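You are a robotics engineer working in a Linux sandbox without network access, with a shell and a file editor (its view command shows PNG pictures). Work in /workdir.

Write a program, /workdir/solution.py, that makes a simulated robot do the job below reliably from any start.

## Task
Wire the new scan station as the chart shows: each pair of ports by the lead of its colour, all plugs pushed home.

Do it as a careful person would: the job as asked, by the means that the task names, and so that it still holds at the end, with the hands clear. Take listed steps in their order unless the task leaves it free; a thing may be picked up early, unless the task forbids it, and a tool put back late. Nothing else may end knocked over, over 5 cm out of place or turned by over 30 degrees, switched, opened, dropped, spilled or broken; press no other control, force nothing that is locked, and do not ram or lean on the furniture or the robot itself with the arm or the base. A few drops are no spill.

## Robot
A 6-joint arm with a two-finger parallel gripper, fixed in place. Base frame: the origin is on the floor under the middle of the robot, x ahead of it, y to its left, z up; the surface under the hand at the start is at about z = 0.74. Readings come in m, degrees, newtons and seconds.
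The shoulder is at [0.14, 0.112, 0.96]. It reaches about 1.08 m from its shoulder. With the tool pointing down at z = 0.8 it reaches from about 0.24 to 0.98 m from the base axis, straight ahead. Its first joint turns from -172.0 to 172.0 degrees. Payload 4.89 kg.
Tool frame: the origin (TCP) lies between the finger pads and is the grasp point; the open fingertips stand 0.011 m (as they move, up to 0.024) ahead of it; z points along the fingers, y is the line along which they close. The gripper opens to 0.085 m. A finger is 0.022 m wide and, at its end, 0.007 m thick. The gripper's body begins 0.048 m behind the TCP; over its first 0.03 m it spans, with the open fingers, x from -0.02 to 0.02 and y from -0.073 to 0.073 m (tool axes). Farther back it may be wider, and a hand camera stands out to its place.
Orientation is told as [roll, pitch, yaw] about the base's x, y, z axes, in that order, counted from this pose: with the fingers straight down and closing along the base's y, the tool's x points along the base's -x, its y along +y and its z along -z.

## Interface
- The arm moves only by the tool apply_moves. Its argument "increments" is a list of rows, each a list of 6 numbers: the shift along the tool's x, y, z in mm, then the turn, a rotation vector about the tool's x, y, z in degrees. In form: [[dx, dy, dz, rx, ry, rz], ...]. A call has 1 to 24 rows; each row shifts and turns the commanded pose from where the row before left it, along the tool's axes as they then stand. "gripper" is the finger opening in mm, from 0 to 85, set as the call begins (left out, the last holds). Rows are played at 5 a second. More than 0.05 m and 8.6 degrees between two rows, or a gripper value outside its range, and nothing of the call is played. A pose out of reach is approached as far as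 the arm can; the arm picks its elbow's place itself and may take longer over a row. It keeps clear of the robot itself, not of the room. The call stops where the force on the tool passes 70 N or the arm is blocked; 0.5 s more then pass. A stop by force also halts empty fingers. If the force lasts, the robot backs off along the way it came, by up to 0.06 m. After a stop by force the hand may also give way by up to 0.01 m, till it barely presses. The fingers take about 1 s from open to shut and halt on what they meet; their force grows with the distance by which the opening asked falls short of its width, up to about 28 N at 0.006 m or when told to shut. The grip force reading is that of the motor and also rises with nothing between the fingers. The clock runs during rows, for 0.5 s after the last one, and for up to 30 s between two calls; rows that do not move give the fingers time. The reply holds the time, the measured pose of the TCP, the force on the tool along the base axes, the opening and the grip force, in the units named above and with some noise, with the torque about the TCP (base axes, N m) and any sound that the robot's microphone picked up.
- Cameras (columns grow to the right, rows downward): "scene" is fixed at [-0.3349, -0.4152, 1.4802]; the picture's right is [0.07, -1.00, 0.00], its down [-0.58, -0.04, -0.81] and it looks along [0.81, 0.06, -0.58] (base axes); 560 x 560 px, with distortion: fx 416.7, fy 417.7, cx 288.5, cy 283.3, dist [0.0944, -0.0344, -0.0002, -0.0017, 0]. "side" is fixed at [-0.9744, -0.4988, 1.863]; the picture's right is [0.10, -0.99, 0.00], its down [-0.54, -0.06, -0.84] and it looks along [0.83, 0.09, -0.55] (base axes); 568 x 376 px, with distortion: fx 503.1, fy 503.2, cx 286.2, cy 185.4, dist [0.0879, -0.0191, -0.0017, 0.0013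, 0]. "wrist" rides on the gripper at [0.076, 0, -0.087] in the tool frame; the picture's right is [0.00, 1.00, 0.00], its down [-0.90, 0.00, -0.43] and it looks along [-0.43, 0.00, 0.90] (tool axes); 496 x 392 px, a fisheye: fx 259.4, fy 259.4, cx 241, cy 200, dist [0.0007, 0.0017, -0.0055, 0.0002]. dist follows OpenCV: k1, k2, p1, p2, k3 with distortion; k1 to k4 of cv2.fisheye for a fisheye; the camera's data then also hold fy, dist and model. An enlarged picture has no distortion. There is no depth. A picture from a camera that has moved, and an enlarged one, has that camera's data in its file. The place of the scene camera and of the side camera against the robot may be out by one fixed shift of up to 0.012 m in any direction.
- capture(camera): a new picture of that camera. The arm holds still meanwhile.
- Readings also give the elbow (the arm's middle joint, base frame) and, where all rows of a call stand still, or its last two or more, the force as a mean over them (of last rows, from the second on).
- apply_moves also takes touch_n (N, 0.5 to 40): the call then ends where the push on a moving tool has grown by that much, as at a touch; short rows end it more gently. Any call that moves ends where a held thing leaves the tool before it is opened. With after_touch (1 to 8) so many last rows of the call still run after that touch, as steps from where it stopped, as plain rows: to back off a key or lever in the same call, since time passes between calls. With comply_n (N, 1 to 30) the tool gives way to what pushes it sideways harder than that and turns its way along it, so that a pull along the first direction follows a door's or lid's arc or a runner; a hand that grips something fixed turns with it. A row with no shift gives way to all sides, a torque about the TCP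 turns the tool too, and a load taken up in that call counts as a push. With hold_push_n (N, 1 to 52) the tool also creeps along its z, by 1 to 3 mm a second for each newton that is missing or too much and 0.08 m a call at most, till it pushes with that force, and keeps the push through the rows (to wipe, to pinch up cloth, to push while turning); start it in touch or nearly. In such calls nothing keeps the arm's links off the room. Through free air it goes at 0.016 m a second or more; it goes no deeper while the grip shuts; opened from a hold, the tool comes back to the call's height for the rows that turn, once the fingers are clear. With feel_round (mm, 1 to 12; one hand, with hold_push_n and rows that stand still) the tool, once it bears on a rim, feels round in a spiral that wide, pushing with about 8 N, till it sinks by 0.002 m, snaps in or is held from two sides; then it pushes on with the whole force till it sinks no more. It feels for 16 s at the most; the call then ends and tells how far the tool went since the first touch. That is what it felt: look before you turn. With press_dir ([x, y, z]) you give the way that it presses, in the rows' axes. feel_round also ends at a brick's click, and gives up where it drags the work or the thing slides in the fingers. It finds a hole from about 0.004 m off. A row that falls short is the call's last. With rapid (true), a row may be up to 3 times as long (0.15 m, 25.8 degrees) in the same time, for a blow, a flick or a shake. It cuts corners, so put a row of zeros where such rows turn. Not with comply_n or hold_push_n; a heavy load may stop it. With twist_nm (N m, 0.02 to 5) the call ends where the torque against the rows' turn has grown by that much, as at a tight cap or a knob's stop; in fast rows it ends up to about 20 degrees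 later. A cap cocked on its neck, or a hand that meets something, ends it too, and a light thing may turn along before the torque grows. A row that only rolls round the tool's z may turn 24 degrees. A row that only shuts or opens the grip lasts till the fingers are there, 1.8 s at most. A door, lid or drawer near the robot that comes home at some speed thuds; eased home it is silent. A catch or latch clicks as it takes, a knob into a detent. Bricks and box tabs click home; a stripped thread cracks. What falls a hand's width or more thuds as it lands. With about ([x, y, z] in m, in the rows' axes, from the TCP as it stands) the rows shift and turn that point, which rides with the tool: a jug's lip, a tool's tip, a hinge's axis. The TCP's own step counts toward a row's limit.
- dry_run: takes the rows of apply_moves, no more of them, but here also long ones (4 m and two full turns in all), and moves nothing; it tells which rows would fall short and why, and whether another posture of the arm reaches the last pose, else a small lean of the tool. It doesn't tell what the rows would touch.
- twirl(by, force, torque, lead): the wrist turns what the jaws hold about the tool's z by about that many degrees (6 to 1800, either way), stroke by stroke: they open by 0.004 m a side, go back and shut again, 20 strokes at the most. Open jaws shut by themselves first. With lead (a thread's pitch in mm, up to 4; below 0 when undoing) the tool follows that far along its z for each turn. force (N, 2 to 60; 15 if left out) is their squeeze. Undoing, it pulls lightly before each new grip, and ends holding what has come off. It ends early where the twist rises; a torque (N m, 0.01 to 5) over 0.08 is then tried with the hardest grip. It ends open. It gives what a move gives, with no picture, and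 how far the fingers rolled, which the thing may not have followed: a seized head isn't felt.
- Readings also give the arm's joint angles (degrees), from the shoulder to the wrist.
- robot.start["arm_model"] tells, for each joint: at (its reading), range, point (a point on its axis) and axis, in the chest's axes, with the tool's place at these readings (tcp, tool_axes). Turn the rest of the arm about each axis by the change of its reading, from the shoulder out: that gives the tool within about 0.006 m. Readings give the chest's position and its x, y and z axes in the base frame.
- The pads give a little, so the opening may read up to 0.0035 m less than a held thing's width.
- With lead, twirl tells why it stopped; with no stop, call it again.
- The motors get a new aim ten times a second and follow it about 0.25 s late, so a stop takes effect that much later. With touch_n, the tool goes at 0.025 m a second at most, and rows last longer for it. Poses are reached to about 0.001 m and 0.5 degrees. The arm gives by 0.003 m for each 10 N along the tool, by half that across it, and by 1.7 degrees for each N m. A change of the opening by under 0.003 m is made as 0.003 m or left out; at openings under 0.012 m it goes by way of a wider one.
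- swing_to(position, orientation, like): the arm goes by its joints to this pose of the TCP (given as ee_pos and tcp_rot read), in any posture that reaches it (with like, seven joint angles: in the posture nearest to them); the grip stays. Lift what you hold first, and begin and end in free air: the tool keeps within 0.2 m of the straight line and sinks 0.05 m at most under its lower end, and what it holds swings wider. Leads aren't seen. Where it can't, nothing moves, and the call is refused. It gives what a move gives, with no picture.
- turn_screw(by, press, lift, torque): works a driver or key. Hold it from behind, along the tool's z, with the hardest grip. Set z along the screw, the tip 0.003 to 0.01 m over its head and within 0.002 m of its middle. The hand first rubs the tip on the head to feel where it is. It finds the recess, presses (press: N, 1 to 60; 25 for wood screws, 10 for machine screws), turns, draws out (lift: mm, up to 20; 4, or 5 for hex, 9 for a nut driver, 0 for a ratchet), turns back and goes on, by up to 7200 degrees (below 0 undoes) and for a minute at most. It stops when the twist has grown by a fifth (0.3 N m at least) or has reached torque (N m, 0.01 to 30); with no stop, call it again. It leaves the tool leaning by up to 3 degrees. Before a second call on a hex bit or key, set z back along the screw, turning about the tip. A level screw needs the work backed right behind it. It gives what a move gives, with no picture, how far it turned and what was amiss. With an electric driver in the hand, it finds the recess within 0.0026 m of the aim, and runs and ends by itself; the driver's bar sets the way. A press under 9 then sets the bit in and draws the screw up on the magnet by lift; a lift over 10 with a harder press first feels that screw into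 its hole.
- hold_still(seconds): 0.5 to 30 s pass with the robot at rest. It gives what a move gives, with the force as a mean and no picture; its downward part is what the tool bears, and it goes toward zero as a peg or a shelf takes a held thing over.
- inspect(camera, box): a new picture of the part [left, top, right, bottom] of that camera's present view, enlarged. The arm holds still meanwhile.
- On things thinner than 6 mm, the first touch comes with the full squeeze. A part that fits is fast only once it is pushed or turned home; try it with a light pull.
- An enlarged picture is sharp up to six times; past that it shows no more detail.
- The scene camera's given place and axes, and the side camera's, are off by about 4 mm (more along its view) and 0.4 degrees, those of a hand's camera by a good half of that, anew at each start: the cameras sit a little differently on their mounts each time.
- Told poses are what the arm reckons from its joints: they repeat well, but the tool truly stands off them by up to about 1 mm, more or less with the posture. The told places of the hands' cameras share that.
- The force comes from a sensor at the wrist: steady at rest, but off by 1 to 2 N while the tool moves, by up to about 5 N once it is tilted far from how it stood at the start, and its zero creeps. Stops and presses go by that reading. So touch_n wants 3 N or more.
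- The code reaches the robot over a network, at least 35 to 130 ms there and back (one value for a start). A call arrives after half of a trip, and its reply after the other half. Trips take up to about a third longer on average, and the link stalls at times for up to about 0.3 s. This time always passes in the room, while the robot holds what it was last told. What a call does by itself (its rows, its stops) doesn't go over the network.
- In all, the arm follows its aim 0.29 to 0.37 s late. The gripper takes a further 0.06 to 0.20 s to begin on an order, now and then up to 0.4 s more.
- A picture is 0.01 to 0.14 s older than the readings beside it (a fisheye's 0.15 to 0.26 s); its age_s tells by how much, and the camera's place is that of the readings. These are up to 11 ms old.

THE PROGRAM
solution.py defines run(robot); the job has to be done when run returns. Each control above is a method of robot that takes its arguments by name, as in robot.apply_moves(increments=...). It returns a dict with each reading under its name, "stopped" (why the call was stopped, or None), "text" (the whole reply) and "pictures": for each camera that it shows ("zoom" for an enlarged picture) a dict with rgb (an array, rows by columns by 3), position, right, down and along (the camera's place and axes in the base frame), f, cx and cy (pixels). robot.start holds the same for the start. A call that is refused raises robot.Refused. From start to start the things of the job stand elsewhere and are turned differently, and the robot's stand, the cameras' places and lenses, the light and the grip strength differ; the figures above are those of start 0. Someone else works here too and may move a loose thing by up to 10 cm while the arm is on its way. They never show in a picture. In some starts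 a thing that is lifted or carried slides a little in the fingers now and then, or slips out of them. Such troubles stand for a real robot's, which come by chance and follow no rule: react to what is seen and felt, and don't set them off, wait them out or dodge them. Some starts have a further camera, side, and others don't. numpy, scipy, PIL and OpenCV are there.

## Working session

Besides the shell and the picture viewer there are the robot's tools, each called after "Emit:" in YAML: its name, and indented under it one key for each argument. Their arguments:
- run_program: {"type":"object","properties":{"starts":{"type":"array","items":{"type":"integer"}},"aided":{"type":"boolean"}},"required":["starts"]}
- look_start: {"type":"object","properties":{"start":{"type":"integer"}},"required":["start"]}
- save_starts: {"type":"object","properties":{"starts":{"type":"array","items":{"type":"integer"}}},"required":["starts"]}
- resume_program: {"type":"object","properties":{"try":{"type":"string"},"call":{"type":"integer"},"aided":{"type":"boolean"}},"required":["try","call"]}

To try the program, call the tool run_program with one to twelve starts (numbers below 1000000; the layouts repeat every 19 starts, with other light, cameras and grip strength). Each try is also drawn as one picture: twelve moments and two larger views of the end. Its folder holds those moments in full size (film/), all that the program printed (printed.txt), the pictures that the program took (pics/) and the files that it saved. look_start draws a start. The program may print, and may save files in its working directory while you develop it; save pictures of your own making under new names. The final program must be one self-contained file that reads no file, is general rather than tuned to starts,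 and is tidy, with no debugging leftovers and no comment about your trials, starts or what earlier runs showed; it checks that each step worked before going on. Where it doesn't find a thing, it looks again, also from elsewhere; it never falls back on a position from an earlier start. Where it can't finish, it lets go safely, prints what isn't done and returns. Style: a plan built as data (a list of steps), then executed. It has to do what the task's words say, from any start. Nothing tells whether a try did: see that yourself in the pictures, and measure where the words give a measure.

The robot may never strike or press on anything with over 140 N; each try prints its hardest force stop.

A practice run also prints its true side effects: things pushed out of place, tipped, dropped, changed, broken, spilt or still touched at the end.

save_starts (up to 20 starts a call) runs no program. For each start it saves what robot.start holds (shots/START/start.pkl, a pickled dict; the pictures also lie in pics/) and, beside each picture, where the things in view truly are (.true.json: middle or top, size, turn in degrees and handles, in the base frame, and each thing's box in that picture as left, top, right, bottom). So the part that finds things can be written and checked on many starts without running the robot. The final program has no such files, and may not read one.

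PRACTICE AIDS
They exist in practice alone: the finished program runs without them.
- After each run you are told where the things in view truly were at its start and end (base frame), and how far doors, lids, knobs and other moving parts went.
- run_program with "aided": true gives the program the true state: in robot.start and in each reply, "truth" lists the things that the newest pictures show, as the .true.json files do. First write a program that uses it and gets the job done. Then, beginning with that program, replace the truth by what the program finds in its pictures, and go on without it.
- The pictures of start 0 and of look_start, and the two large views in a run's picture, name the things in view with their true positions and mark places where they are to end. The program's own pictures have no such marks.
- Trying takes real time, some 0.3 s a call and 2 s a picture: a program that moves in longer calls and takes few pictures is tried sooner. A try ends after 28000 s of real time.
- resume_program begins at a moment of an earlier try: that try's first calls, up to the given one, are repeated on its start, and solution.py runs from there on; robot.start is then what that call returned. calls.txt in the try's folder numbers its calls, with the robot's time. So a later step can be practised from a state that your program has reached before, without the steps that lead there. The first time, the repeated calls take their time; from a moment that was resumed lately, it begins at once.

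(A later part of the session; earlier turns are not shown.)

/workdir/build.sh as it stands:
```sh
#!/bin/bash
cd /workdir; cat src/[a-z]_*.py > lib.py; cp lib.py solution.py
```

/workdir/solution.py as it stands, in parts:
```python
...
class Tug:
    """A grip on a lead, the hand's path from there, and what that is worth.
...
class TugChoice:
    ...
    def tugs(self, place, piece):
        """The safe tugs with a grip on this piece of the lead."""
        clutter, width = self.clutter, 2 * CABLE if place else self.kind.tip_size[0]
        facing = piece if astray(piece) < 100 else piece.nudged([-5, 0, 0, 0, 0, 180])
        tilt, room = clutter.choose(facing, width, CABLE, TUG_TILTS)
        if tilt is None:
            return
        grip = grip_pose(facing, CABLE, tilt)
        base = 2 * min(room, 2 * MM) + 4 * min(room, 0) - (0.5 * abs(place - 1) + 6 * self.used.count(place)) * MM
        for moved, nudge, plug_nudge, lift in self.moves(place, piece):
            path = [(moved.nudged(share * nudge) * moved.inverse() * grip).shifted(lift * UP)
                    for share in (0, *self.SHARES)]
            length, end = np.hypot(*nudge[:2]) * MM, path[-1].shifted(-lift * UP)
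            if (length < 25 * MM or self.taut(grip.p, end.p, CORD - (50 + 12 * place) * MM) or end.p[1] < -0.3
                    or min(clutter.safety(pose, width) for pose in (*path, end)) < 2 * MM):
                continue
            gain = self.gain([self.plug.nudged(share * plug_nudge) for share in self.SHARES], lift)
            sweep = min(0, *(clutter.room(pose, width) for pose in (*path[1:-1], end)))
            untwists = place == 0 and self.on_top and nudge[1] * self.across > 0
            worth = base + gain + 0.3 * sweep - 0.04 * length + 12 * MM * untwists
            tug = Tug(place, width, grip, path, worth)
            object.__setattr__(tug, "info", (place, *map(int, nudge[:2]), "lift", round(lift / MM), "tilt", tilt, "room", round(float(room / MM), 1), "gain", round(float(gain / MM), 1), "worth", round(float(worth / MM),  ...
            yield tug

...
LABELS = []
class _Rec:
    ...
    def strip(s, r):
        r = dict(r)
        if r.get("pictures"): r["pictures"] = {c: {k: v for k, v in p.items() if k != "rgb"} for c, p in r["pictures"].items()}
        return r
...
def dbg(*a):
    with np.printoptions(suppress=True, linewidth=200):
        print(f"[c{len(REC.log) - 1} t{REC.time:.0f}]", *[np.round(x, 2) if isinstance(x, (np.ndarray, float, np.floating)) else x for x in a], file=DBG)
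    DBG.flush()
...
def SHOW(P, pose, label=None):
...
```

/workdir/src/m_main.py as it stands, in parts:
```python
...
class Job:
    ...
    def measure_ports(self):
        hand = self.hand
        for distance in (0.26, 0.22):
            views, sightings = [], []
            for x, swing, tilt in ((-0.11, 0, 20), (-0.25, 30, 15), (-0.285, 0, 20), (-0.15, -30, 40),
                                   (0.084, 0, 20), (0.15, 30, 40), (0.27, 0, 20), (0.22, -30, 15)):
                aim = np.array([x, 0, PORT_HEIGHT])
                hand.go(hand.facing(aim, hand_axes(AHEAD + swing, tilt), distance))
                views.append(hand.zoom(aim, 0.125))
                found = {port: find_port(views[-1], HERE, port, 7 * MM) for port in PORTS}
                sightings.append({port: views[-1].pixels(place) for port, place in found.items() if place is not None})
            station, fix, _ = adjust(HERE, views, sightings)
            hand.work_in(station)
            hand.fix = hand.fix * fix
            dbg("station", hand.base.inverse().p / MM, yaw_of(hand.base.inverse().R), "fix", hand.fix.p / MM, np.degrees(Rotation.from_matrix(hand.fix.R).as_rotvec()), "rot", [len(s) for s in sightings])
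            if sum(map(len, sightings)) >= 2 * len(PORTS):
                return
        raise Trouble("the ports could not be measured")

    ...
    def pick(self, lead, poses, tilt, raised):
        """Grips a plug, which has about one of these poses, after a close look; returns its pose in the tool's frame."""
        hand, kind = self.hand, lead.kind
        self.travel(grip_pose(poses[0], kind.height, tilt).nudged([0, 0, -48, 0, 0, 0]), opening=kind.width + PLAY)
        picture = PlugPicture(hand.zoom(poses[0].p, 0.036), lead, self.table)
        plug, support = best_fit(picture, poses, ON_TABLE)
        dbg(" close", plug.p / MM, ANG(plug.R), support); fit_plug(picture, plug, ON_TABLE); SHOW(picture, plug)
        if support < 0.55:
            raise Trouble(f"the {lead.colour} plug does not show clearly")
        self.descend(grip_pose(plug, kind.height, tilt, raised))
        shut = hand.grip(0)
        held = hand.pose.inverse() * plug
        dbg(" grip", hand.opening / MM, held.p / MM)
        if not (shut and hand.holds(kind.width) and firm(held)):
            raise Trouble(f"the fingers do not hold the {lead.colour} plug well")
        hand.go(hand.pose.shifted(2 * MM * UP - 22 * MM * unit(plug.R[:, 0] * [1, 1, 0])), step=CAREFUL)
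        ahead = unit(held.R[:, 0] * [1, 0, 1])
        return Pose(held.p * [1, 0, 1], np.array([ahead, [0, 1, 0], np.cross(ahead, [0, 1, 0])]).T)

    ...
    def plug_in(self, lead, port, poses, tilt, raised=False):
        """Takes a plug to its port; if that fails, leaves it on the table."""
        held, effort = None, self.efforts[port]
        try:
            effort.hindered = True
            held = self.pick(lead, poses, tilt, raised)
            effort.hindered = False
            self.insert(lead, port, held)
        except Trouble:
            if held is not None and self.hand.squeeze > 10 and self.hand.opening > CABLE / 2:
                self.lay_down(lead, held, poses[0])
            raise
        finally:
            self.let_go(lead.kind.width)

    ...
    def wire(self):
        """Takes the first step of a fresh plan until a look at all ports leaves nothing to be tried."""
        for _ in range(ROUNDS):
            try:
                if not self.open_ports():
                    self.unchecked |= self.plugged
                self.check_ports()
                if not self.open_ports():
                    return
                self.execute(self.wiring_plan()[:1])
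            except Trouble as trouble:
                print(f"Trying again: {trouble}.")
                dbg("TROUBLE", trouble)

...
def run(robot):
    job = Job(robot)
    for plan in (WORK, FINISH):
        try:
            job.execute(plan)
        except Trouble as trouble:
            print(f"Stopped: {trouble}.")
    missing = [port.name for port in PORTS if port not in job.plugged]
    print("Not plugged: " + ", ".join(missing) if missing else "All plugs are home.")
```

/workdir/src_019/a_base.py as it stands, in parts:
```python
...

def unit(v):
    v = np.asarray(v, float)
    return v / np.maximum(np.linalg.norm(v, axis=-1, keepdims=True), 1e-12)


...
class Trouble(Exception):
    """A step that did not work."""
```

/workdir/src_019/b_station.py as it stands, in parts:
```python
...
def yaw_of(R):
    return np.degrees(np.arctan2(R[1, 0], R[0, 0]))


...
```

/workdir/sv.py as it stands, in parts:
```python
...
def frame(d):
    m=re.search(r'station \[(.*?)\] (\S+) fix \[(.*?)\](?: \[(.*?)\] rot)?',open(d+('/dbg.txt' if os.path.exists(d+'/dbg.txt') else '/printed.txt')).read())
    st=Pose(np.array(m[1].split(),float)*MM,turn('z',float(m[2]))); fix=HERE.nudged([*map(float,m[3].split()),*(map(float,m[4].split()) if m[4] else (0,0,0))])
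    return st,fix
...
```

View /workdir/tmp/m.png

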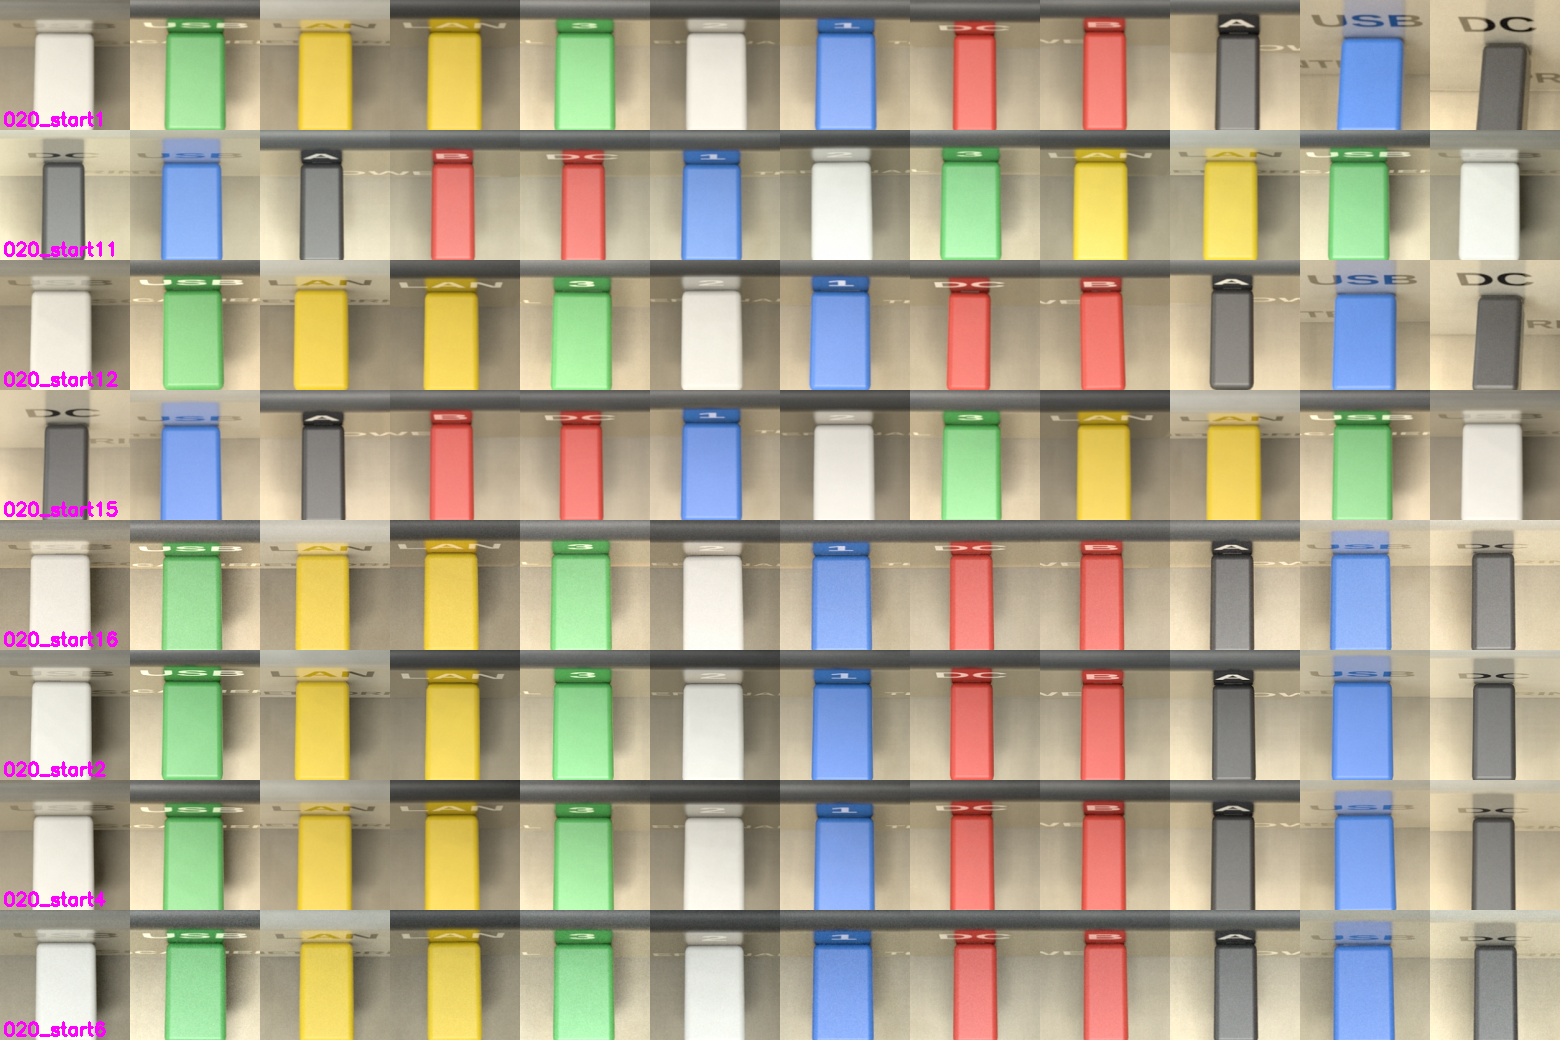

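```bash
cd /workdir && cat src/b_station.py src/c_ports.py src/e_chart.py; grep -n "dbg\|DEV\|SHOW\|ANG(" src/[a-m]_*.py | cut -c1-140
```

```text
# ------------------------------------------------------------------ finding the station

def station_marks():
    """Points on the housings and on the table round them, with their look (shade, tan)."""
    marks = []
    for left, right, front, back, top, shade in HOUSINGS:
        xs = np.arange(left + 12, right - 11, 20)
        higher = [h for h in HOUSINGS if h[4] > top]
        for x, y in itertools.product(xs, np.arange(front + 12, back - 11, 30)):
            if not any(h[0] - 15 < x < h[1] + 15 and h[2] - 15 < y < h[3] + 40 for h in higher):
                marks.append((x, y, top, shade, 0))
        if front == 0:
            marks += [(x, 0, z, 0.75 * shade, 0.2) for x in xs for z in (20, 55)]
    marks += [(x, y, z, 25, 0) for x in range(-80, 81, 32) for y, z in ((105, 130), (120, 200))]
    marks += [(x, y, 0, 135, 1) for x in range(-480, 561, 30) for y in (-22, -60, -200)]
    marks += [(x, y, 0, 135, 1) for x in (-470, 560) for y in range(0, 121, 30)]
    marks = np.array(marks, float)
    return marks[:, :3] * MM, np.stack([np.log(marks[:, 3]), marks[:, 4]], 1)


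def station_scores(view, centre, reach, cell, yaws):
    """How well the picture fits the station at each yaw and cell (x, y) round the centre."""
    points, looks = station_marks()
    pad, size = int(0.7 / cell), 2 * int(reach / cell) + 1
    total = size + 2 * pad
    rgb = blur(view.rgb, 1.0) + 6
    look = np.dstack([np.log(grey(rgb)), np.clip((rgb[..., 0] - rgb[..., 2]) / rgb.sum(2), -0.05, 0.2),
                      np.ones(rgb.shape[:2], np.float32)])
    if view.picture.get("model") == "fisheye":
        look[int(0.58 * len(look)):, :, 2] = 0
    layers = {}
    for z in set(points[:, 2]):
        corner = np.array([*(centre[:2] - (total // 2) * cell), TABLE_Z + z])
        image, seen = view.plane(corner, np.array([0, cell, 0]), np.array([cell, 0, 0]), (total, total), look)
        seen = (seen & (image[..., 2] > 0.99)).astype(np.float32)[..., None]
        image = (image[..., :2] - [4.3, 0.05]).astype(np.float32) * seen
        layers[z] = np.dstack([image, image * image, seen])
    kinds, members = np.unique(looks, axis=0, return_inverse=True)
    scores = []
    for yaw in yaws:
        cells = np.rint((points @ turn("z", yaw).T)[:, :2] / cell).astype(int) + pad
        sums = np.zeros((len(kinds), size, size, 5), np.float32)
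        for (i, j), z, member in zip(cells, points[:, 2], members.ravel()):
            sums[member] += layers[z][i:i + size, j:j + size]
        count = sums[..., 4:].sum(0) + 1e-6
        weights = kinds[:, None, None, :].astype(np.float32)
        mean, model = sums[..., :2].sum(0) / count, (sums[..., 4:] * weights).sum(0) / count
        spread = sums[..., 2:4].sum(0) / count - mean ** 2
        model_spread = (sums[..., 4:] * weights ** 2).sum(0) / count - model ** 2
        joint = (sums[..., :2] * weights).sum(0) / count - mean * model
        fit = joint / np.sqrt((np.abs(spread) + [0.02, 1e-4]) * (np.abs(model_spread) + 0.02))
        scores.append(fit.mean(-1) * count[..., 0] / len(points))
    return np.array(scores)


def search_station(views, centre, reach, cell, yaws):
    """The station's pose that fits the pictures best, and its mean score."""
    scores = sum(station_scores(view, centre, reach, cell, yaws) for view in views)
    k, i, j = np.unravel_index(np.argmax(scores), scores.shape)
    x, y = centre[:2] + (np.array([i, j]) - scores.shape[1] // 2) * cell
    return Pose(np.array([x, y, TABLE_Z]), turn("z", yaws[k])), scores[k, i, j] / len(views)


def yaw_of(R):
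    return np.degrees(np.arctan2(R[1, 0], R[0, 0]))


def rough_station(views, near=None):
    """Searches all round the robot, unless a pose is known, and then more finely."""
    near = near or search_station(views, np.zeros(3), 1.05, 0.02, np.arange(0, 360, 4.0))[0]
    return search_station(views, near.p, 0.05, 0.004, yaw_of(near.R) + np.arange(-5, 5.1, 0.5))


# ------------------------------------------------------------------ measuring the ports

def port_place(port):
    return np.array([port.x, 0.0, PORT_HEIGHT])


def port_template(port, cell, softness):
    """A port as seen from the front: a dark opening in a light rim."""
    half = [int((size / 2 + 1.8 * MM) / cell) for size in port.kind.hole]
    x, y = np.meshgrid(*[(np.arange(8 * n + 4) - 4 * n - 1.5) * cell / 4 for n in half])
    width, height = port.kind.hole
    if port.kind is DC:
        out = np.hypot(x, y) - width / 2
    else:
        out = np.maximum(abs(x) - width / 2, abs(y) - height / 2)
    image = np.where(out < 0, 0, np.where(out < 0.7 * MM, 1, 0.1 if port.dark else 1)).astype(np.float32)
    image = cv2.resize(image, (2 * half[0] + 1, 2 * half[1] + 1), interpolation=cv2.INTER_AREA)
    return blur(image, softness / cell)


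def port_scores(view, station, port, reach, cell, softness):
    """How much each spot of the front within reach of the port's place looks like that port."""
    template = port_template(port, cell, softness)
    n = int(reach / cell)
    rows, cols = n + template.shape[0] // 2, n + template.shape[1] // 2
    corner = station(port_place(port) + [-cols * cell, 0, rows * cell])
    image, _ = view.plane(corner, station.R[:, 0] * cell, -station.R[:, 2] * cell, (2 * rows + 1, 2 * cols + 1))
    return cv2.matchTemplate(blur(grey(image), 0.5 * softness / cell), template, cv2.TM_CCOEFF_NORMED)


def find_port(view, station, port, reach):
    """The port's place on the front in the base frame, or None if it does not show."""
    cell = 0.15 * MM
    if not view.holds(view.pixels(station(port_place(port))), 12):
        return None
    scores = port_scores(view, station, port, reach, cell, 0.3 * MM)
    score, spot = peak(scores)
    x, y = (spot - len(scores) // 2) * cell
    return station(port_place(port) + [x, 0, -y]) if score > 0.62 else None


def match_row(view, station):
    """Moves a rough pose of the station to where the whole row of ports fits the picture."""
    cell, reach = 0.4 * MM, 45 * MM
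    dx, dy, yaw = np.meshgrid(np.arange(-24, 24.1, 0.8) * MM, np.arange(-20, 20.1, 0.8) * MM,
                              np.radians(np.arange(-3, 3.1, 0.3)), indexing="ij")
    eye = station.inverse()(view.pose.p)
    ports = [port for port in PORTS if view.holds(view.pixels(station(port_place(port))), 35)]
    total = 0
    for port in ports:
        scores = port_scores(view, station, port, reach, cell, 0.6 * MM)
        scale = -eye[1] / (dy + yaw * port.x - eye[1])
        x = eye[0] + (port.x + dx - eye[0]) * scale - port.x
        z = (PORT_HEIGHT - eye[2]) * (scale - 1)
        spots = np.stack([x, -z], -1).reshape(len(dx), -1, 2) / cell + len(scores) // 2
        total = total + sample(scores, spots).ravel()
    if len(ports) < 4 or total.max() < 0.55 * len(ports):
        return None
    best = np.argmax(total)
    return station.nudged([dx.flat[best] / MM, dy.flat[best] / MM, 0, 0, 0, np.degrees(yaw.flat[best])])


def adjust(station, views, sightings):
    """Fits the station's pose and the hand camera's error on its mount to sighted ports.

    Each view also gets a small shift of its own, as the arm stands a little off its readings.
    Returns the station, the camera's correction and those shifts (base frame).
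    """
    def unpack(x):
        shifts = x[10:].reshape(-1, 3) * MM
        return station.nudged([*x[:3], 0, 0, x[3]]), HERE.nudged(x[4:10]), shifts

    def misfit(x):
        pose, fix, shifts = unpack(x)
        errors = [(view.pixels(pose([port_place(port) for port in seen]), (view.pose * fix).shifted(shift))
                   - list(seen.values())).ravel() / 0.3
                  for view, seen, shift in zip(views, sightings, shifts) if seen]
        return np.concatenate([*errors, x[:4] / [30, 30, 0.7, 5], x[4:7] / 2.0, x[7:10] / 0.25, x[10:] / 0.4])

    return unpack(least_squares(misfit, np.zeros(10 + 3 * len(views)), loss="soft_l1").x)



# --------------------------------------------------------------------- reading the chart

CHART = np.array([0.32, 0.26, 0.17])
ROW_PITCH = 0.303


def chart_bars(rgb):
    """For each colour, the left and right end of its bar in an upright picture of the chart."""
    bright = rgb[grey(rgb) > np.percentile(grey(rgb), 85)]
    tint, _ = tint_and_shade(blur(rgb, 1.0), np.median(bright, 0) + 1)
    bars = {}
    for colour in TINTS:
        mask = (tinted(tint, colour) * (np.linalg.norm(tint, axis=-1) > 0.6 * np.linalg.norm(TINTS[colour]))) > 0.5
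        count, labels, stats, _ = cv2.connectedComponentsWithStats(mask.astype(np.uint8))
        slim = [k for k in range(1, count) if stats[k, 2] > 40 and 3.5 < stats[k, 2] / stats[k, 3] < 7]
        if not slim:
            return None
        points = np.argwhere(labels == max(slim, key=lambda k: stats[k, 4]))[:, ::-1]
        way = np.linalg.eigh(np.cov(points.T))[1][:, 1]
        way, middle = way * np.sign(way[0]), points.mean(0)
        bars[colour] = middle + np.outer(np.percentile((points - middle) @ way, [0.5, 99.5]), way)
    ends = np.array(list(bars.values()))
    length = np.median(np.linalg.norm(ends[:, 1] - ends[:, 0], axis=1))
    heights = ends[..., 1].mean(1)
    rows = np.rint((heights - heights.min()) / (ROW_PITCH * length)).astype(int)
    if len(set(rows)) < len(rows) or rows.max() >= len(COLOURS):
        return None
    pitch, first = np.polyfit(rows, ends.reshape(len(rows), -1), 1).reshape(2, 2, 2)
    others = [first + row * pitch for row in range(rows.max() + 1 - len(COLOURS), len(COLOURS)) if row not in rows]

    def contrast(bar):
        patch = chart_patch(grey(rgb), bar, 0.25, 0.75)
        return patch[abs(np.arange(len(patch)) - len(patch) // 2) < 2].mean() / patch[[6, 7, -8, -7]].mean()

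    bars = {colour: first + row * pitch for colour, row in zip(bars, rows)}
    return {**bars, "black": min(others, key=contrast), "white": max(others, key=contrast)}


def chart_patch(image, bar, start, stop):
    """The part of a bar's row between two places, counted in lengths of the bar from its left end."""
    along, across = np.meshgrid(np.arange(start, stop, 1 / 128), np.arange(-16, 17) / 128)
    way = bar[1] - bar[0]
    return sample(image, bar[0] + along[..., None] * way + across[..., None] * [-way[1], way[0]])


def writing(ink):
    """A label's two words, each cut to its letters and brought to one size, column by column."""
    rows, cols = (np.nonzero(profile > share * profile.max())[0]
                  for profile, share in ((ink.mean(1), 0.3), (ink.max(0), 0.45)))
    words = np.split(cols, [np.argmax(np.diff(cols)) + 1])
    words = [cv2.resize(ink[rows[0]:rows[-1] + 1, word[0]:word[-1] + 1], (width, 16), interpolation=cv2.INTER_AREA)
             for word, width in zip(words, (80, 40))]
    return blur(np.hstack(words), 0.8).T


def lettering(name):
    """A port's name as the chart would print it, whose figure one stands on a foot."""
    canvas = Image.new("L", (700, 100))
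    draw = ImageDraw.Draw(canvas)
    draw.text((10, 10), name.replace(" ", "  "), fill=255, font=ImageFont.load_default(64), stroke_width=2)
    if name.endswith("1"):
        _, _, right, bottom = canvas.getbbox()
        draw.rectangle([right - 22, bottom - 9, right + 10, bottom - 1], fill=255)
    return writing(blur(np.asarray(canvas, np.float32) / 255, 2.0))


def unlikeness(label, letters):
    """How far a label is from a lettering whose letters may stretch a little."""
    costs = np.sum((label[:, None] - letters[None]) ** 2, 2)
    totals = costs[0] + np.r_[0, 1, np.full(len(costs) - 2, np.inf)]
    for column in costs[1:]:
        before = np.r_[np.inf, np.inf, totals]
        totals = column + np.min([before[2:] + 0.4, before[1:-1], before[:-2] + 0.4], 0)
    return totals[-2:].min()


def chart_costs(view):
    """How unlike each port's name the two labels of each colour are, or None if the chart does not show."""
    rgb = np.ascontiguousarray(view.rgb[::-1, ::-1])
    bars = chart_bars(rgb)
    if bars is None:
        return None
    costs, names = [], [lettering(port.name) for port in PORTS]
    for colour, span in itertools.product(COLOURS, ((-1.37, -0.035), (1.035, 2.37))):
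        patch = chart_patch(grey(rgb), bars[colour], *span)
        dark, light = np.percentile(patch, [4, 75])
        ink = ramp(patch, 0.9 * light, min(dark, 0.75 * light))
        ink[:, ndimage.maximum_filter1d(np.minimum(ink[0], ink[-1]), 7) > 0.25] = 0
        if np.sum(ink.max(0) > 0.8) < 30:
            return None
        label = writing(ink)
        LABELS.append(label.T)  # DEV
        costs.append([unlikeness(label, name) for name in names])
    return np.array(costs)


def chart_leads(costs):
    """The leads that the labels name, or None if they cannot be told for sure."""
    _, chosen = linear_sum_assignment(costs)
    own = costs[:, chosen]
    swapped = own + own.T - np.diag(own)[:, None] - np.diag(own) + np.diag(np.full(len(own), np.inf))
    pairs = [tuple(PORTS[k] for k in sorted(pair)) for pair in chosen.reshape(-1, 2)]
    dbg("chart margin", swapped.min(), "worst", np.diag(own).max())
    if swapped.min() < 20 or any(left.kind is not right.kind for left, right in pairs):
        return None
    return [Lead(colour, pair) for colour, pair in zip(COLOURS, pairs)]
src/d_plugs.py:169:        self.drawn = uv, pixel  # DEV
src/d_plugs.py:232:    picture.bloom = bloom  # DEV
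src/d_plugs.py:233:    picture.part = fitting  # DEV
src/e_chart.py:94:        LABELS.append(label.T)  # DEV
src/e_chart.py:105:    dbg("chart margin", swapped.min(), "worst", np.diag(own).max())
src/e_table.py:72:        dbg(" spots", lead.colour, [round(float(s[0]), 2) for s in spots])
src/g_room.py:116:    info: tuple = ()  # DEV
src/g_room.py:182:            object.__setattr__(tug, "info", (place, *map(int, nudge[:2]), "lift", round(lift / MM), "tilt", tilt, "room", 
src/g_room.py:189:        dbg(" tug", max(tugs, key=lambda tug: tug.worth).info if tugs else None)
src/m_main.py:81:            dbg("rough", score)
src/m_main.py:105:            dbg("station", hand.base.inverse().p / MM, yaw_of(hand.base.inverse().R), "fix", hand.fix.p / MM, np.degrees(R
src/m_main.py:118:            dbg("chart", [(l.colour, l.ports[0].name, l.ports[1].name) for l in self.leads])
src/m_main.py:155:        dbg(" in port", port.name, (plug.p - plug_at(port).p) / MM, ANG(plug.R), support); SHOW(picture, plug)
src/m_main.py:169:        dbg(" above", plug.p / MM, ANG(plug.R), support, "moved", (plug.p - near) / MM); SHOW(picture, plug)
src/m_main.py:178:        dbg(" landed", hand.stopped is None, (hand.pose.p - grip.p) / MM)
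src/m_main.py:196:            dbg(" cord", hand.opening / MM)
src/m_main.py:198:            dbg(" drawn", hand.stopped is None, (hand.pose.p - tug.path[-1].p) / MM, hand.force)
src/m_main.py:209:        dbg(" close", plug.p / MM, ANG(plug.R), support); fit_plug(picture, plug, ON_TABLE); SHOW(picture, plug)
src/m_main.py:215:        dbg(" grip", hand.opening / MM, held.p / MM)
src/m_main.py:238:        change = guess.inverse() * plug  # DEV
src/m_main.py:239:        dbg(" held", change.p / MM, ANG(change.R), support); fit_plug(picture, plug, IN_HAND); SHOW(picture, plug)
src/m_main.py:262:        dbg(" push", depth() / MM, hand.force - free, hand.heard)
src/m_main.py:268:            dbg(" push", depth() / MM, hand.force - free, hand.heard)
src/m_main.py:273:            dbg(" ease", depth() / MM, hand.force - free, hand.heard)
src/m_main.py:283:            dbg(" port", seen is not None, offset / MM)
src/m_main.py:318:        dbg("==", lead.colour, port.name, near / MM)
src/m_main.py:323:        dbg(" room", tilt, room / MM, effort)
src/m_main.py:336:        dbg("==", lead.colour, port.name, near / MM, "make way")
src/m_main.py:345:        dbg("==", lead.colour, port.name, "reseat")
src/m_main.py:372:        dbg("order", [(l.colour, p.name) for l, p in forecast.order()])
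src/m_main.py:389:                dbg("TROUBLE", trouble)
```

```bash
cd /workdir && python3 - <<'E'
import re
def sub(f,*pairs):
    s=open(f).read()
    for a,b in pairs:
        assert s.count(a)==1,(f,a,s.count(a)); s=s.replace(a,b)
    open(f,'w').write(s)
sub('src/b_station.py',('''def yaw_of(R):
    return np.degrees(np.arctan2(R[1, 0], R[0, 0]))


''',''))
sub('src/a_base.py',('''def unit(v):''','''def yaw_of(R):
    return np.degrees(np.arctan2(R[1, 0], R[0, 0]))


def unit(v):'''),('''    """A step that did not work."""
''','''    """A step that did not work."""


# A step fails in one of these ways; all but the first come from a picture that cannot be worked with.
MISHAPS = (Trouble, ValueError, IndexError, cv2.error)
'''))
sub('src/c_ports.py',("The port's place on the front in the base frame, or None if it does not show.","The port's place on the front, or None if it does not show."),
 ("    Returns the station, the camera's correction and those shifts (base frame).\n","    Returns the station and the camera's correction.\n"),
 ('''loss="soft_l1").x)''','''loss="soft_l1").x)[:2]'''))
sub('src/m_main.py',("station, fix, _ = adjust","station, fix = adjust"),
 ("        except Trouble:\n","        except MISHAPS:\n"),
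 ("            except Trouble as trouble:\n","            except MISHAPS as trouble:\n"),
 ("        except Trouble as trouble:\n            print(f\"Stopped","        except MISHAPS as trouble:\n            print(f\"Stopped"),
 ("if port not in job.plugged]\n    print(\"Not plugged: \"","if port not in job.plugged - job.unchecked]\n    print(\"Not known to be home: \""),
 ('"""Grips a plug, which has about one of these poses, after a close look; returns its pose in the tool\'s frame."""','"""Grips a plug near one of these poses after a close look; returns its pose in the tool\'s frame."""'))
E
cat > finalize.py <<'E'
"""src without the development lines -> solution.py"""
import glob,re,ast
parts=[]
for f in sorted(glob.glob('src/[a-y]_*.py')):
    L=[l for l in open(f).read().split('\n') if not l.strip().startswith('dbg(') and not l.endswith('# DEV')]
    parts.append('\n'.join(L).strip('\n'))
s='\n\n\n'.join(parts)+'\n'
s=s.replace("            tug = Tug(place, width, grip, path, worth)\n            yield tug\n","            yield Tug(place, width, grip, path, worth)\n")
open('solution.py','w').write(s)
tree=ast.parse(s)
for n,l in enumerate(s.split('\n'),1):
    if len(l)>120 or l!=l.rstrip() or re.search('dbg|DEV|SHOW|LABELS',l): print('line',n,l[:80])
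words=re.findall(r'[A-Za-z_]\w*',re.sub(r'""".*?"""|#.*?\n','',s,flags=re.S))
defs=set()
for n in ast.walk(tree):
    if isinstance(n,(ast.FunctionDef,ast.ClassDef)): defs.add(n.name)
    if isinstance(n,ast.Name) and isinstance(n.ctx,ast.Store): defs.add(n.id)
    if isinstance(n,ast.Attribute) and isinstance(n.ctx,ast.Store): defs.add(n.attr)
    if isinstance(n,ast.alias): defs.add((n.asname or n.name))
print('used once:',[d for d in defs if words.count(d)<2])
for fn in ast.walk(tree):
    if isinstance(fn,ast.FunctionDef):
        st={n.id for n in ast.walk(fn) if isinstance(n,ast.Name) and isinstance(n.ctx,ast.Store)}|{a.arg for a in fn.args.args}
        ld={n.id for n in ast.walk(fn) if isinstance(n,ast.Name) and isinstance(n.ctx,ast.Load)}
        if st-ld-{'_','self'}: print('unused in',fn.name,st-ld-{'_','self'})
print(len(s.split('\n')),'lines')
E
./build.sh; python3 finalize.py; python3 -c "import solution"; grep -n "#" solution.py
```

```text
used once: ['__mul__', '__call__', 'run']
1685 lines
25:# --------------------------------------------------------------------------- the things
78:# Housings as left, right, front, back and top in mm, then their grey value.
85:# ---------------------------------------------------------------------------- geometry
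200:# A step fails in one of these ways; all but the first come from a picture that cannot be worked with.
204:# ------------------------------------------------------------------ finding the station
273:# ------------------------------------------------------------------ measuring the ports
355:# -------------------------------------------------------------------- seeing the plugs
356:# A plug's frame has its origin in the middle of the body, x toward the tip and z up.
358:# Tints as log(red / green) and log(blue / green), counted from the table's tint.
606:# --------------------------------------------------------------------- reading the chart
712:# ------------------------------------------------------------------- the map of the table
857:# ----------------------------------------------------------------------------- the hand
986:# ------------------------------------------------------- room for the hand, and the order
995:# Parts of the hand in mm: where each begins over the fingertips, how far it reaches ahead
996:# and behind, and how far it stands out beyond the face of a pad.
1302:# ------------------------------------------------------------------------------ the job
1368:    # ---- getting to know the station
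1453:    # ---- handling a plug
1597:    # ---- the steps of the wiring
```

```bash
cd /workdir && sed -n '1300,1368p;1425,1456p;1570,1685p' solution.py; md5sum solution.py; cp solution.py final_a.py; python3 - <<'E'
import numpy as np
r=np.random.default_rng(2412); res=list(r.permutation(19))+[13,16,8,18,10]
print([int(19*r.integers(100,52000)+k) for k in res]); print([int(k) for k in res])
E
```

```text
# ------------------------------------------------------------------------------ the job

CARRY_HEIGHT = 72 * MM
CLEAR_HEIGHT = 0.16
STIFFNESS = 3.1 / MM
FIRST_PUSH, HARDEST_PUSH, LAST_PUSH = 24.0, 38.0, 17.0
GRIPS_PER_PORT = 9
TUGS_PER_GRIP = 3
ROUNDS = 100


@dataclass(frozen=True)
class Step:
    """One step of a plan: a method of Job and its arguments."""
    action: object
    arguments: tuple = ()


@dataclass
class Effort:
    """What has been tried with a port's plug: grips, places tugged at, and moves out of a cord's way."""
    grips: int = 0
    tugs: list = field(default_factory=list)
    moves: int = 0
    hindered: bool = False


def firm(held):
    """Whether enough of a plug lies between the pads at this pose in the tool's frame."""
    return held.p[0] > -12 * MM and held.p[2] < FINGERTIP + 4.5 * MM


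def flush(plug, port):
    """Whether a plug sits straight in a port with its body against the front."""
    return plug_at(port).p[1] - plug.p[1] < 0.7 * MM and astray(plug) < 2


class Job:
    """What is known of the station, and the steps that can be taken at it."""

    def __init__(self, robot):
        self.start = robot.start
        self.hand = Hand(robot)
        self.leads = []
        self.plugged = set()
        self.unseated = {}
        self.unchecked = set()
        self.efforts = {port: Effort() for port in PORTS}
        self.table = None

    def execute(self, plan):
        for step in plan:
            step.action(self, *step.arguments)

    def travel(self, goal, **options):
        """Goes to a pose by way of a height at which the hand is clear of everything."""
        hand = self.hand
        height = max(CLEAR_HEIGHT, min(hand.pose.p[2], goal.p[2]))
        ways = [hand.within_reach(pose.shifted(UP * (height - pose.p[2])))
                for pose in (hand.pose, goal) if pose.p[2] < height - 0.01]
        hand.go(*ways, goal, **options)

    def look_down(self, aim, distance, radius, below=-20):
        self.travel(self.hand.facing(np.array(aim), hand_axes(AHEAD, 0), distance, below))
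        return self.hand.zoom(np.array(aim), radius)

    # ---- getting to know the station
        for lead in self.leads:
            loose.update(match_plugs(lead, table.plugs(lead, self.elusive(lead)), self.plugged))
        return table, {port: plug for port, plug in loose.items() if self.efforts[port].grips < GRIPS_PER_PORT}

    def elusive(self, lead):
        return any(self.efforts[port].grips > 1 for port in lead.ports if port not in self.plugged)

    def check_ports(self):
        """Looks at the ports that are in doubt; a plug is home if it has snapped in and sits flush."""
        if "pop" in self.hand.heard:
            self.hand.heard.discard("pop")
            self.unchecked |= self.plugged
        doubts = [(lead, port) for lead in self.leads for port in lead.ports if port in self.unchecked]
        for lead, port in sorted(doubts, key=lambda doubt: doubt[1].x, reverse=self.hand.pose.p[0] > 0):
            plug = self.plug_in_port(lead, port)
            if plug is None or port not in self.plugged or not flush(plug, port):
                self.plugged.discard(port)
                if plug is not None:
                    self.unseated[port] = plug
            self.unchecked.discard(port)

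    def plug_in_port(self, lead, port):
        """The pose of the plug that shows in a port, seen from right over its rear, or None."""
        rear = plug_at(port)([-BODY / 2, 0, 0])
        picture = PlugPicture(self.look_down(rear, 0.25, 0.04, -25.5), lead, self.table, FRONT)
        plug, support = fit_plug(picture, plug_at(port), IN_PORT)
        return plug if support > 0.55 else None

    # ---- handling a plug

    def examine(self, lead, near):
        """Looks at a loose plug from above; returns its pose, the map round it, and the camera's place."""
                self.plugged.add(port)
                return
            hand.go(plug_at(port, 16 * MM) * held.inverse(), step=CAREFUL)
        raise Trouble(f"the {lead.colour} plug does not go into {port.name}")

    def lay_down(self, lead, held, place):
        """Puts the held plug back on the table, feeling for it."""
        hand = self.hand
        goal = lying([place.p[0], min(place.p[1], -80 * MM)], yaw_of(place.R), lead.kind.height)
        self.carry(held, goal.shifted(18 * MM * UP))
        hand.shift(-17.5 * MM * UP, 3 * MM, touch_n=4)

    def plug_in(self, lead, port, poses, tilt, raised=False):
        """Takes a plug to its port; if that fails, leaves it on the table."""
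        held, effort = None, self.efforts[port]
        try:
            effort.hindered = True
            held = self.pick(lead, poses, tilt, raised)
            effort.hindered = False
            self.insert(lead, port, held)
        except MISHAPS:
            if held is not None and self.hand.squeeze > 10 and self.hand.opening > CABLE / 2:
                self.lay_down(lead, held, poses[0])
            raise
        finally:
            self.let_go(lead.kind.width)

    # ---- the steps of the wiring

    def connect(self, lead, port, near):
        """Plugs in a loose plug or, if the fingers have no room there, draws it into the open."""
        effort = self.efforts[port]
        effort.grips += 1
        plug, table, eye = self.examine(lead, near)
        tilt, room = Clutter(table, lead, plug).choose(plug, lead.kind.width, lead.kind.height, PLUG_TILTS)
        if (room < 0.5 * MM or effort.hindered) and len(effort.tugs) < TUGS_PER_GRIP * effort.grips:
            tug = TugChoice(lead, plug, table, effort.tugs).best()
            if tug is not None:
                effort.grips, effort.hindered = effort.grips - 1, False
                effort.tugs.append(tug.place)
                return self.tug(tug)
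        if tilt is None:
            raise Trouble(f"there is no room to grip the {lead.colour} plug")
        self.plug_in(lead, port, propped(plug, eye), tilt, raised=room < -1 * MM)

    def make_way(self, lead, port, near, coming):
        """Moves a loose plug from where cords are going to hang, if there is a better place for it."""
        self.efforts[port].moves += 1
        plug, table, _ = self.examine(lead, near)
        tug = TugChoice(lead, plug, table, [], coming).best()
        if tug is not None and tug.worth > 3 * MM:
            self.tug(tug)

    def reseat(self, lead, port):
        """Takes a plug that stands out of its port and plugs it in afresh."""
        self.efforts[port].grips += 1
        self.unchecked.add(port)
        self.plug_in(lead, port, [self.unseated.pop(port)], PLUG_TILTS[0])

    def open_ports(self):
        return [(lead, port) for lead in self.leads for port in lead.ports
                if port not in self.plugged and self.efforts[port].grips < GRIPS_PER_PORT]

    def wiring_plan(self):
        """The steps that are left as things lie now: unseated plugs first, or else the loose ones."""
        ports = self.open_ports()
        plan = [Step(Job.reseat, (lead, port)) for lead, port in ports if port in self.unseated]
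        if plan:
            return plan
        surveys = []
        for aside, below in ((0.0, -22), (0.1, -10), (-0.1, -16)):
            surveys.append(self.survey(aside, below))
            table, loose = max(surveys, key=lambda survey: len(survey[1]))
            if len(loose) == len(ports):
                break
        if not loose:
            for _, port in ports:
                self.efforts[port].grips += 1
                self.unchecked.add(port)
            raise Trouble("a loose plug does not show")
        forecast = Forecast(self.leads, loose, table)
        plan = [Step(Job.make_way, (lead, port, loose[port].p, coming))
                for lead, port, coming in forecast.endangered() if self.efforts[port].moves < 1]
        return plan + [Step(Job.connect, (lead, port, loose[port].p)) for lead, port in forecast.order()]

    def wire(self):
        """Takes the first step of a fresh plan until a look at all ports leaves nothing to be tried."""
        for _ in range(ROUNDS):
            try:
                if not self.open_ports():
                    self.unchecked |= self.plugged
                self.check_ports()
                if not self.open_ports():
                    return
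                self.execute(self.wiring_plan()[:1])
            except MISHAPS as trouble:
                print(f"Trying again: {trouble}.")

    def stand_clear(self):
        self.travel(self.hand.facing(np.array([0, -0.15, 0]), hand_axes(AHEAD, 0), 0.45, -22))


WORK = [Step(Job.find_station), Step(Job.measure_ports), Step(Job.read_chart), Step(Job.wire)]
FINISH = [Step(Job.stand_clear)]


def run(robot):
    job = Job(robot)
    for plan in (WORK, FINISH):
        try:
            job.execute(plan)
        except MISHAPS as trouble:
            print(f"Stopped: {trouble}.")
    missing = [port.name for port in PORTS if port not in job.plugged - job.unchecked]
    print("Not known to be home: " + ", ".join(missing) if missing else "All plugs are home.")
c57a01cf52ebc8ab6de2c05eef733eba  solution.py
[432736, 592784, 974580, 545882, 616817, 957178, 26920, 550938, 200759, 871217, 19515, 91730, 959186, 729036, 910366, 429703, 545817, 569647, 846134, 206258, 510147, 168462, 466069, 792063]
[11, 3, 13, 12, 1, 15, 16, 14, 5, 10, 2, 17, 9, 6, 0, 18, 4, 8, 7, 13, 16, 8, 18, 10]
```

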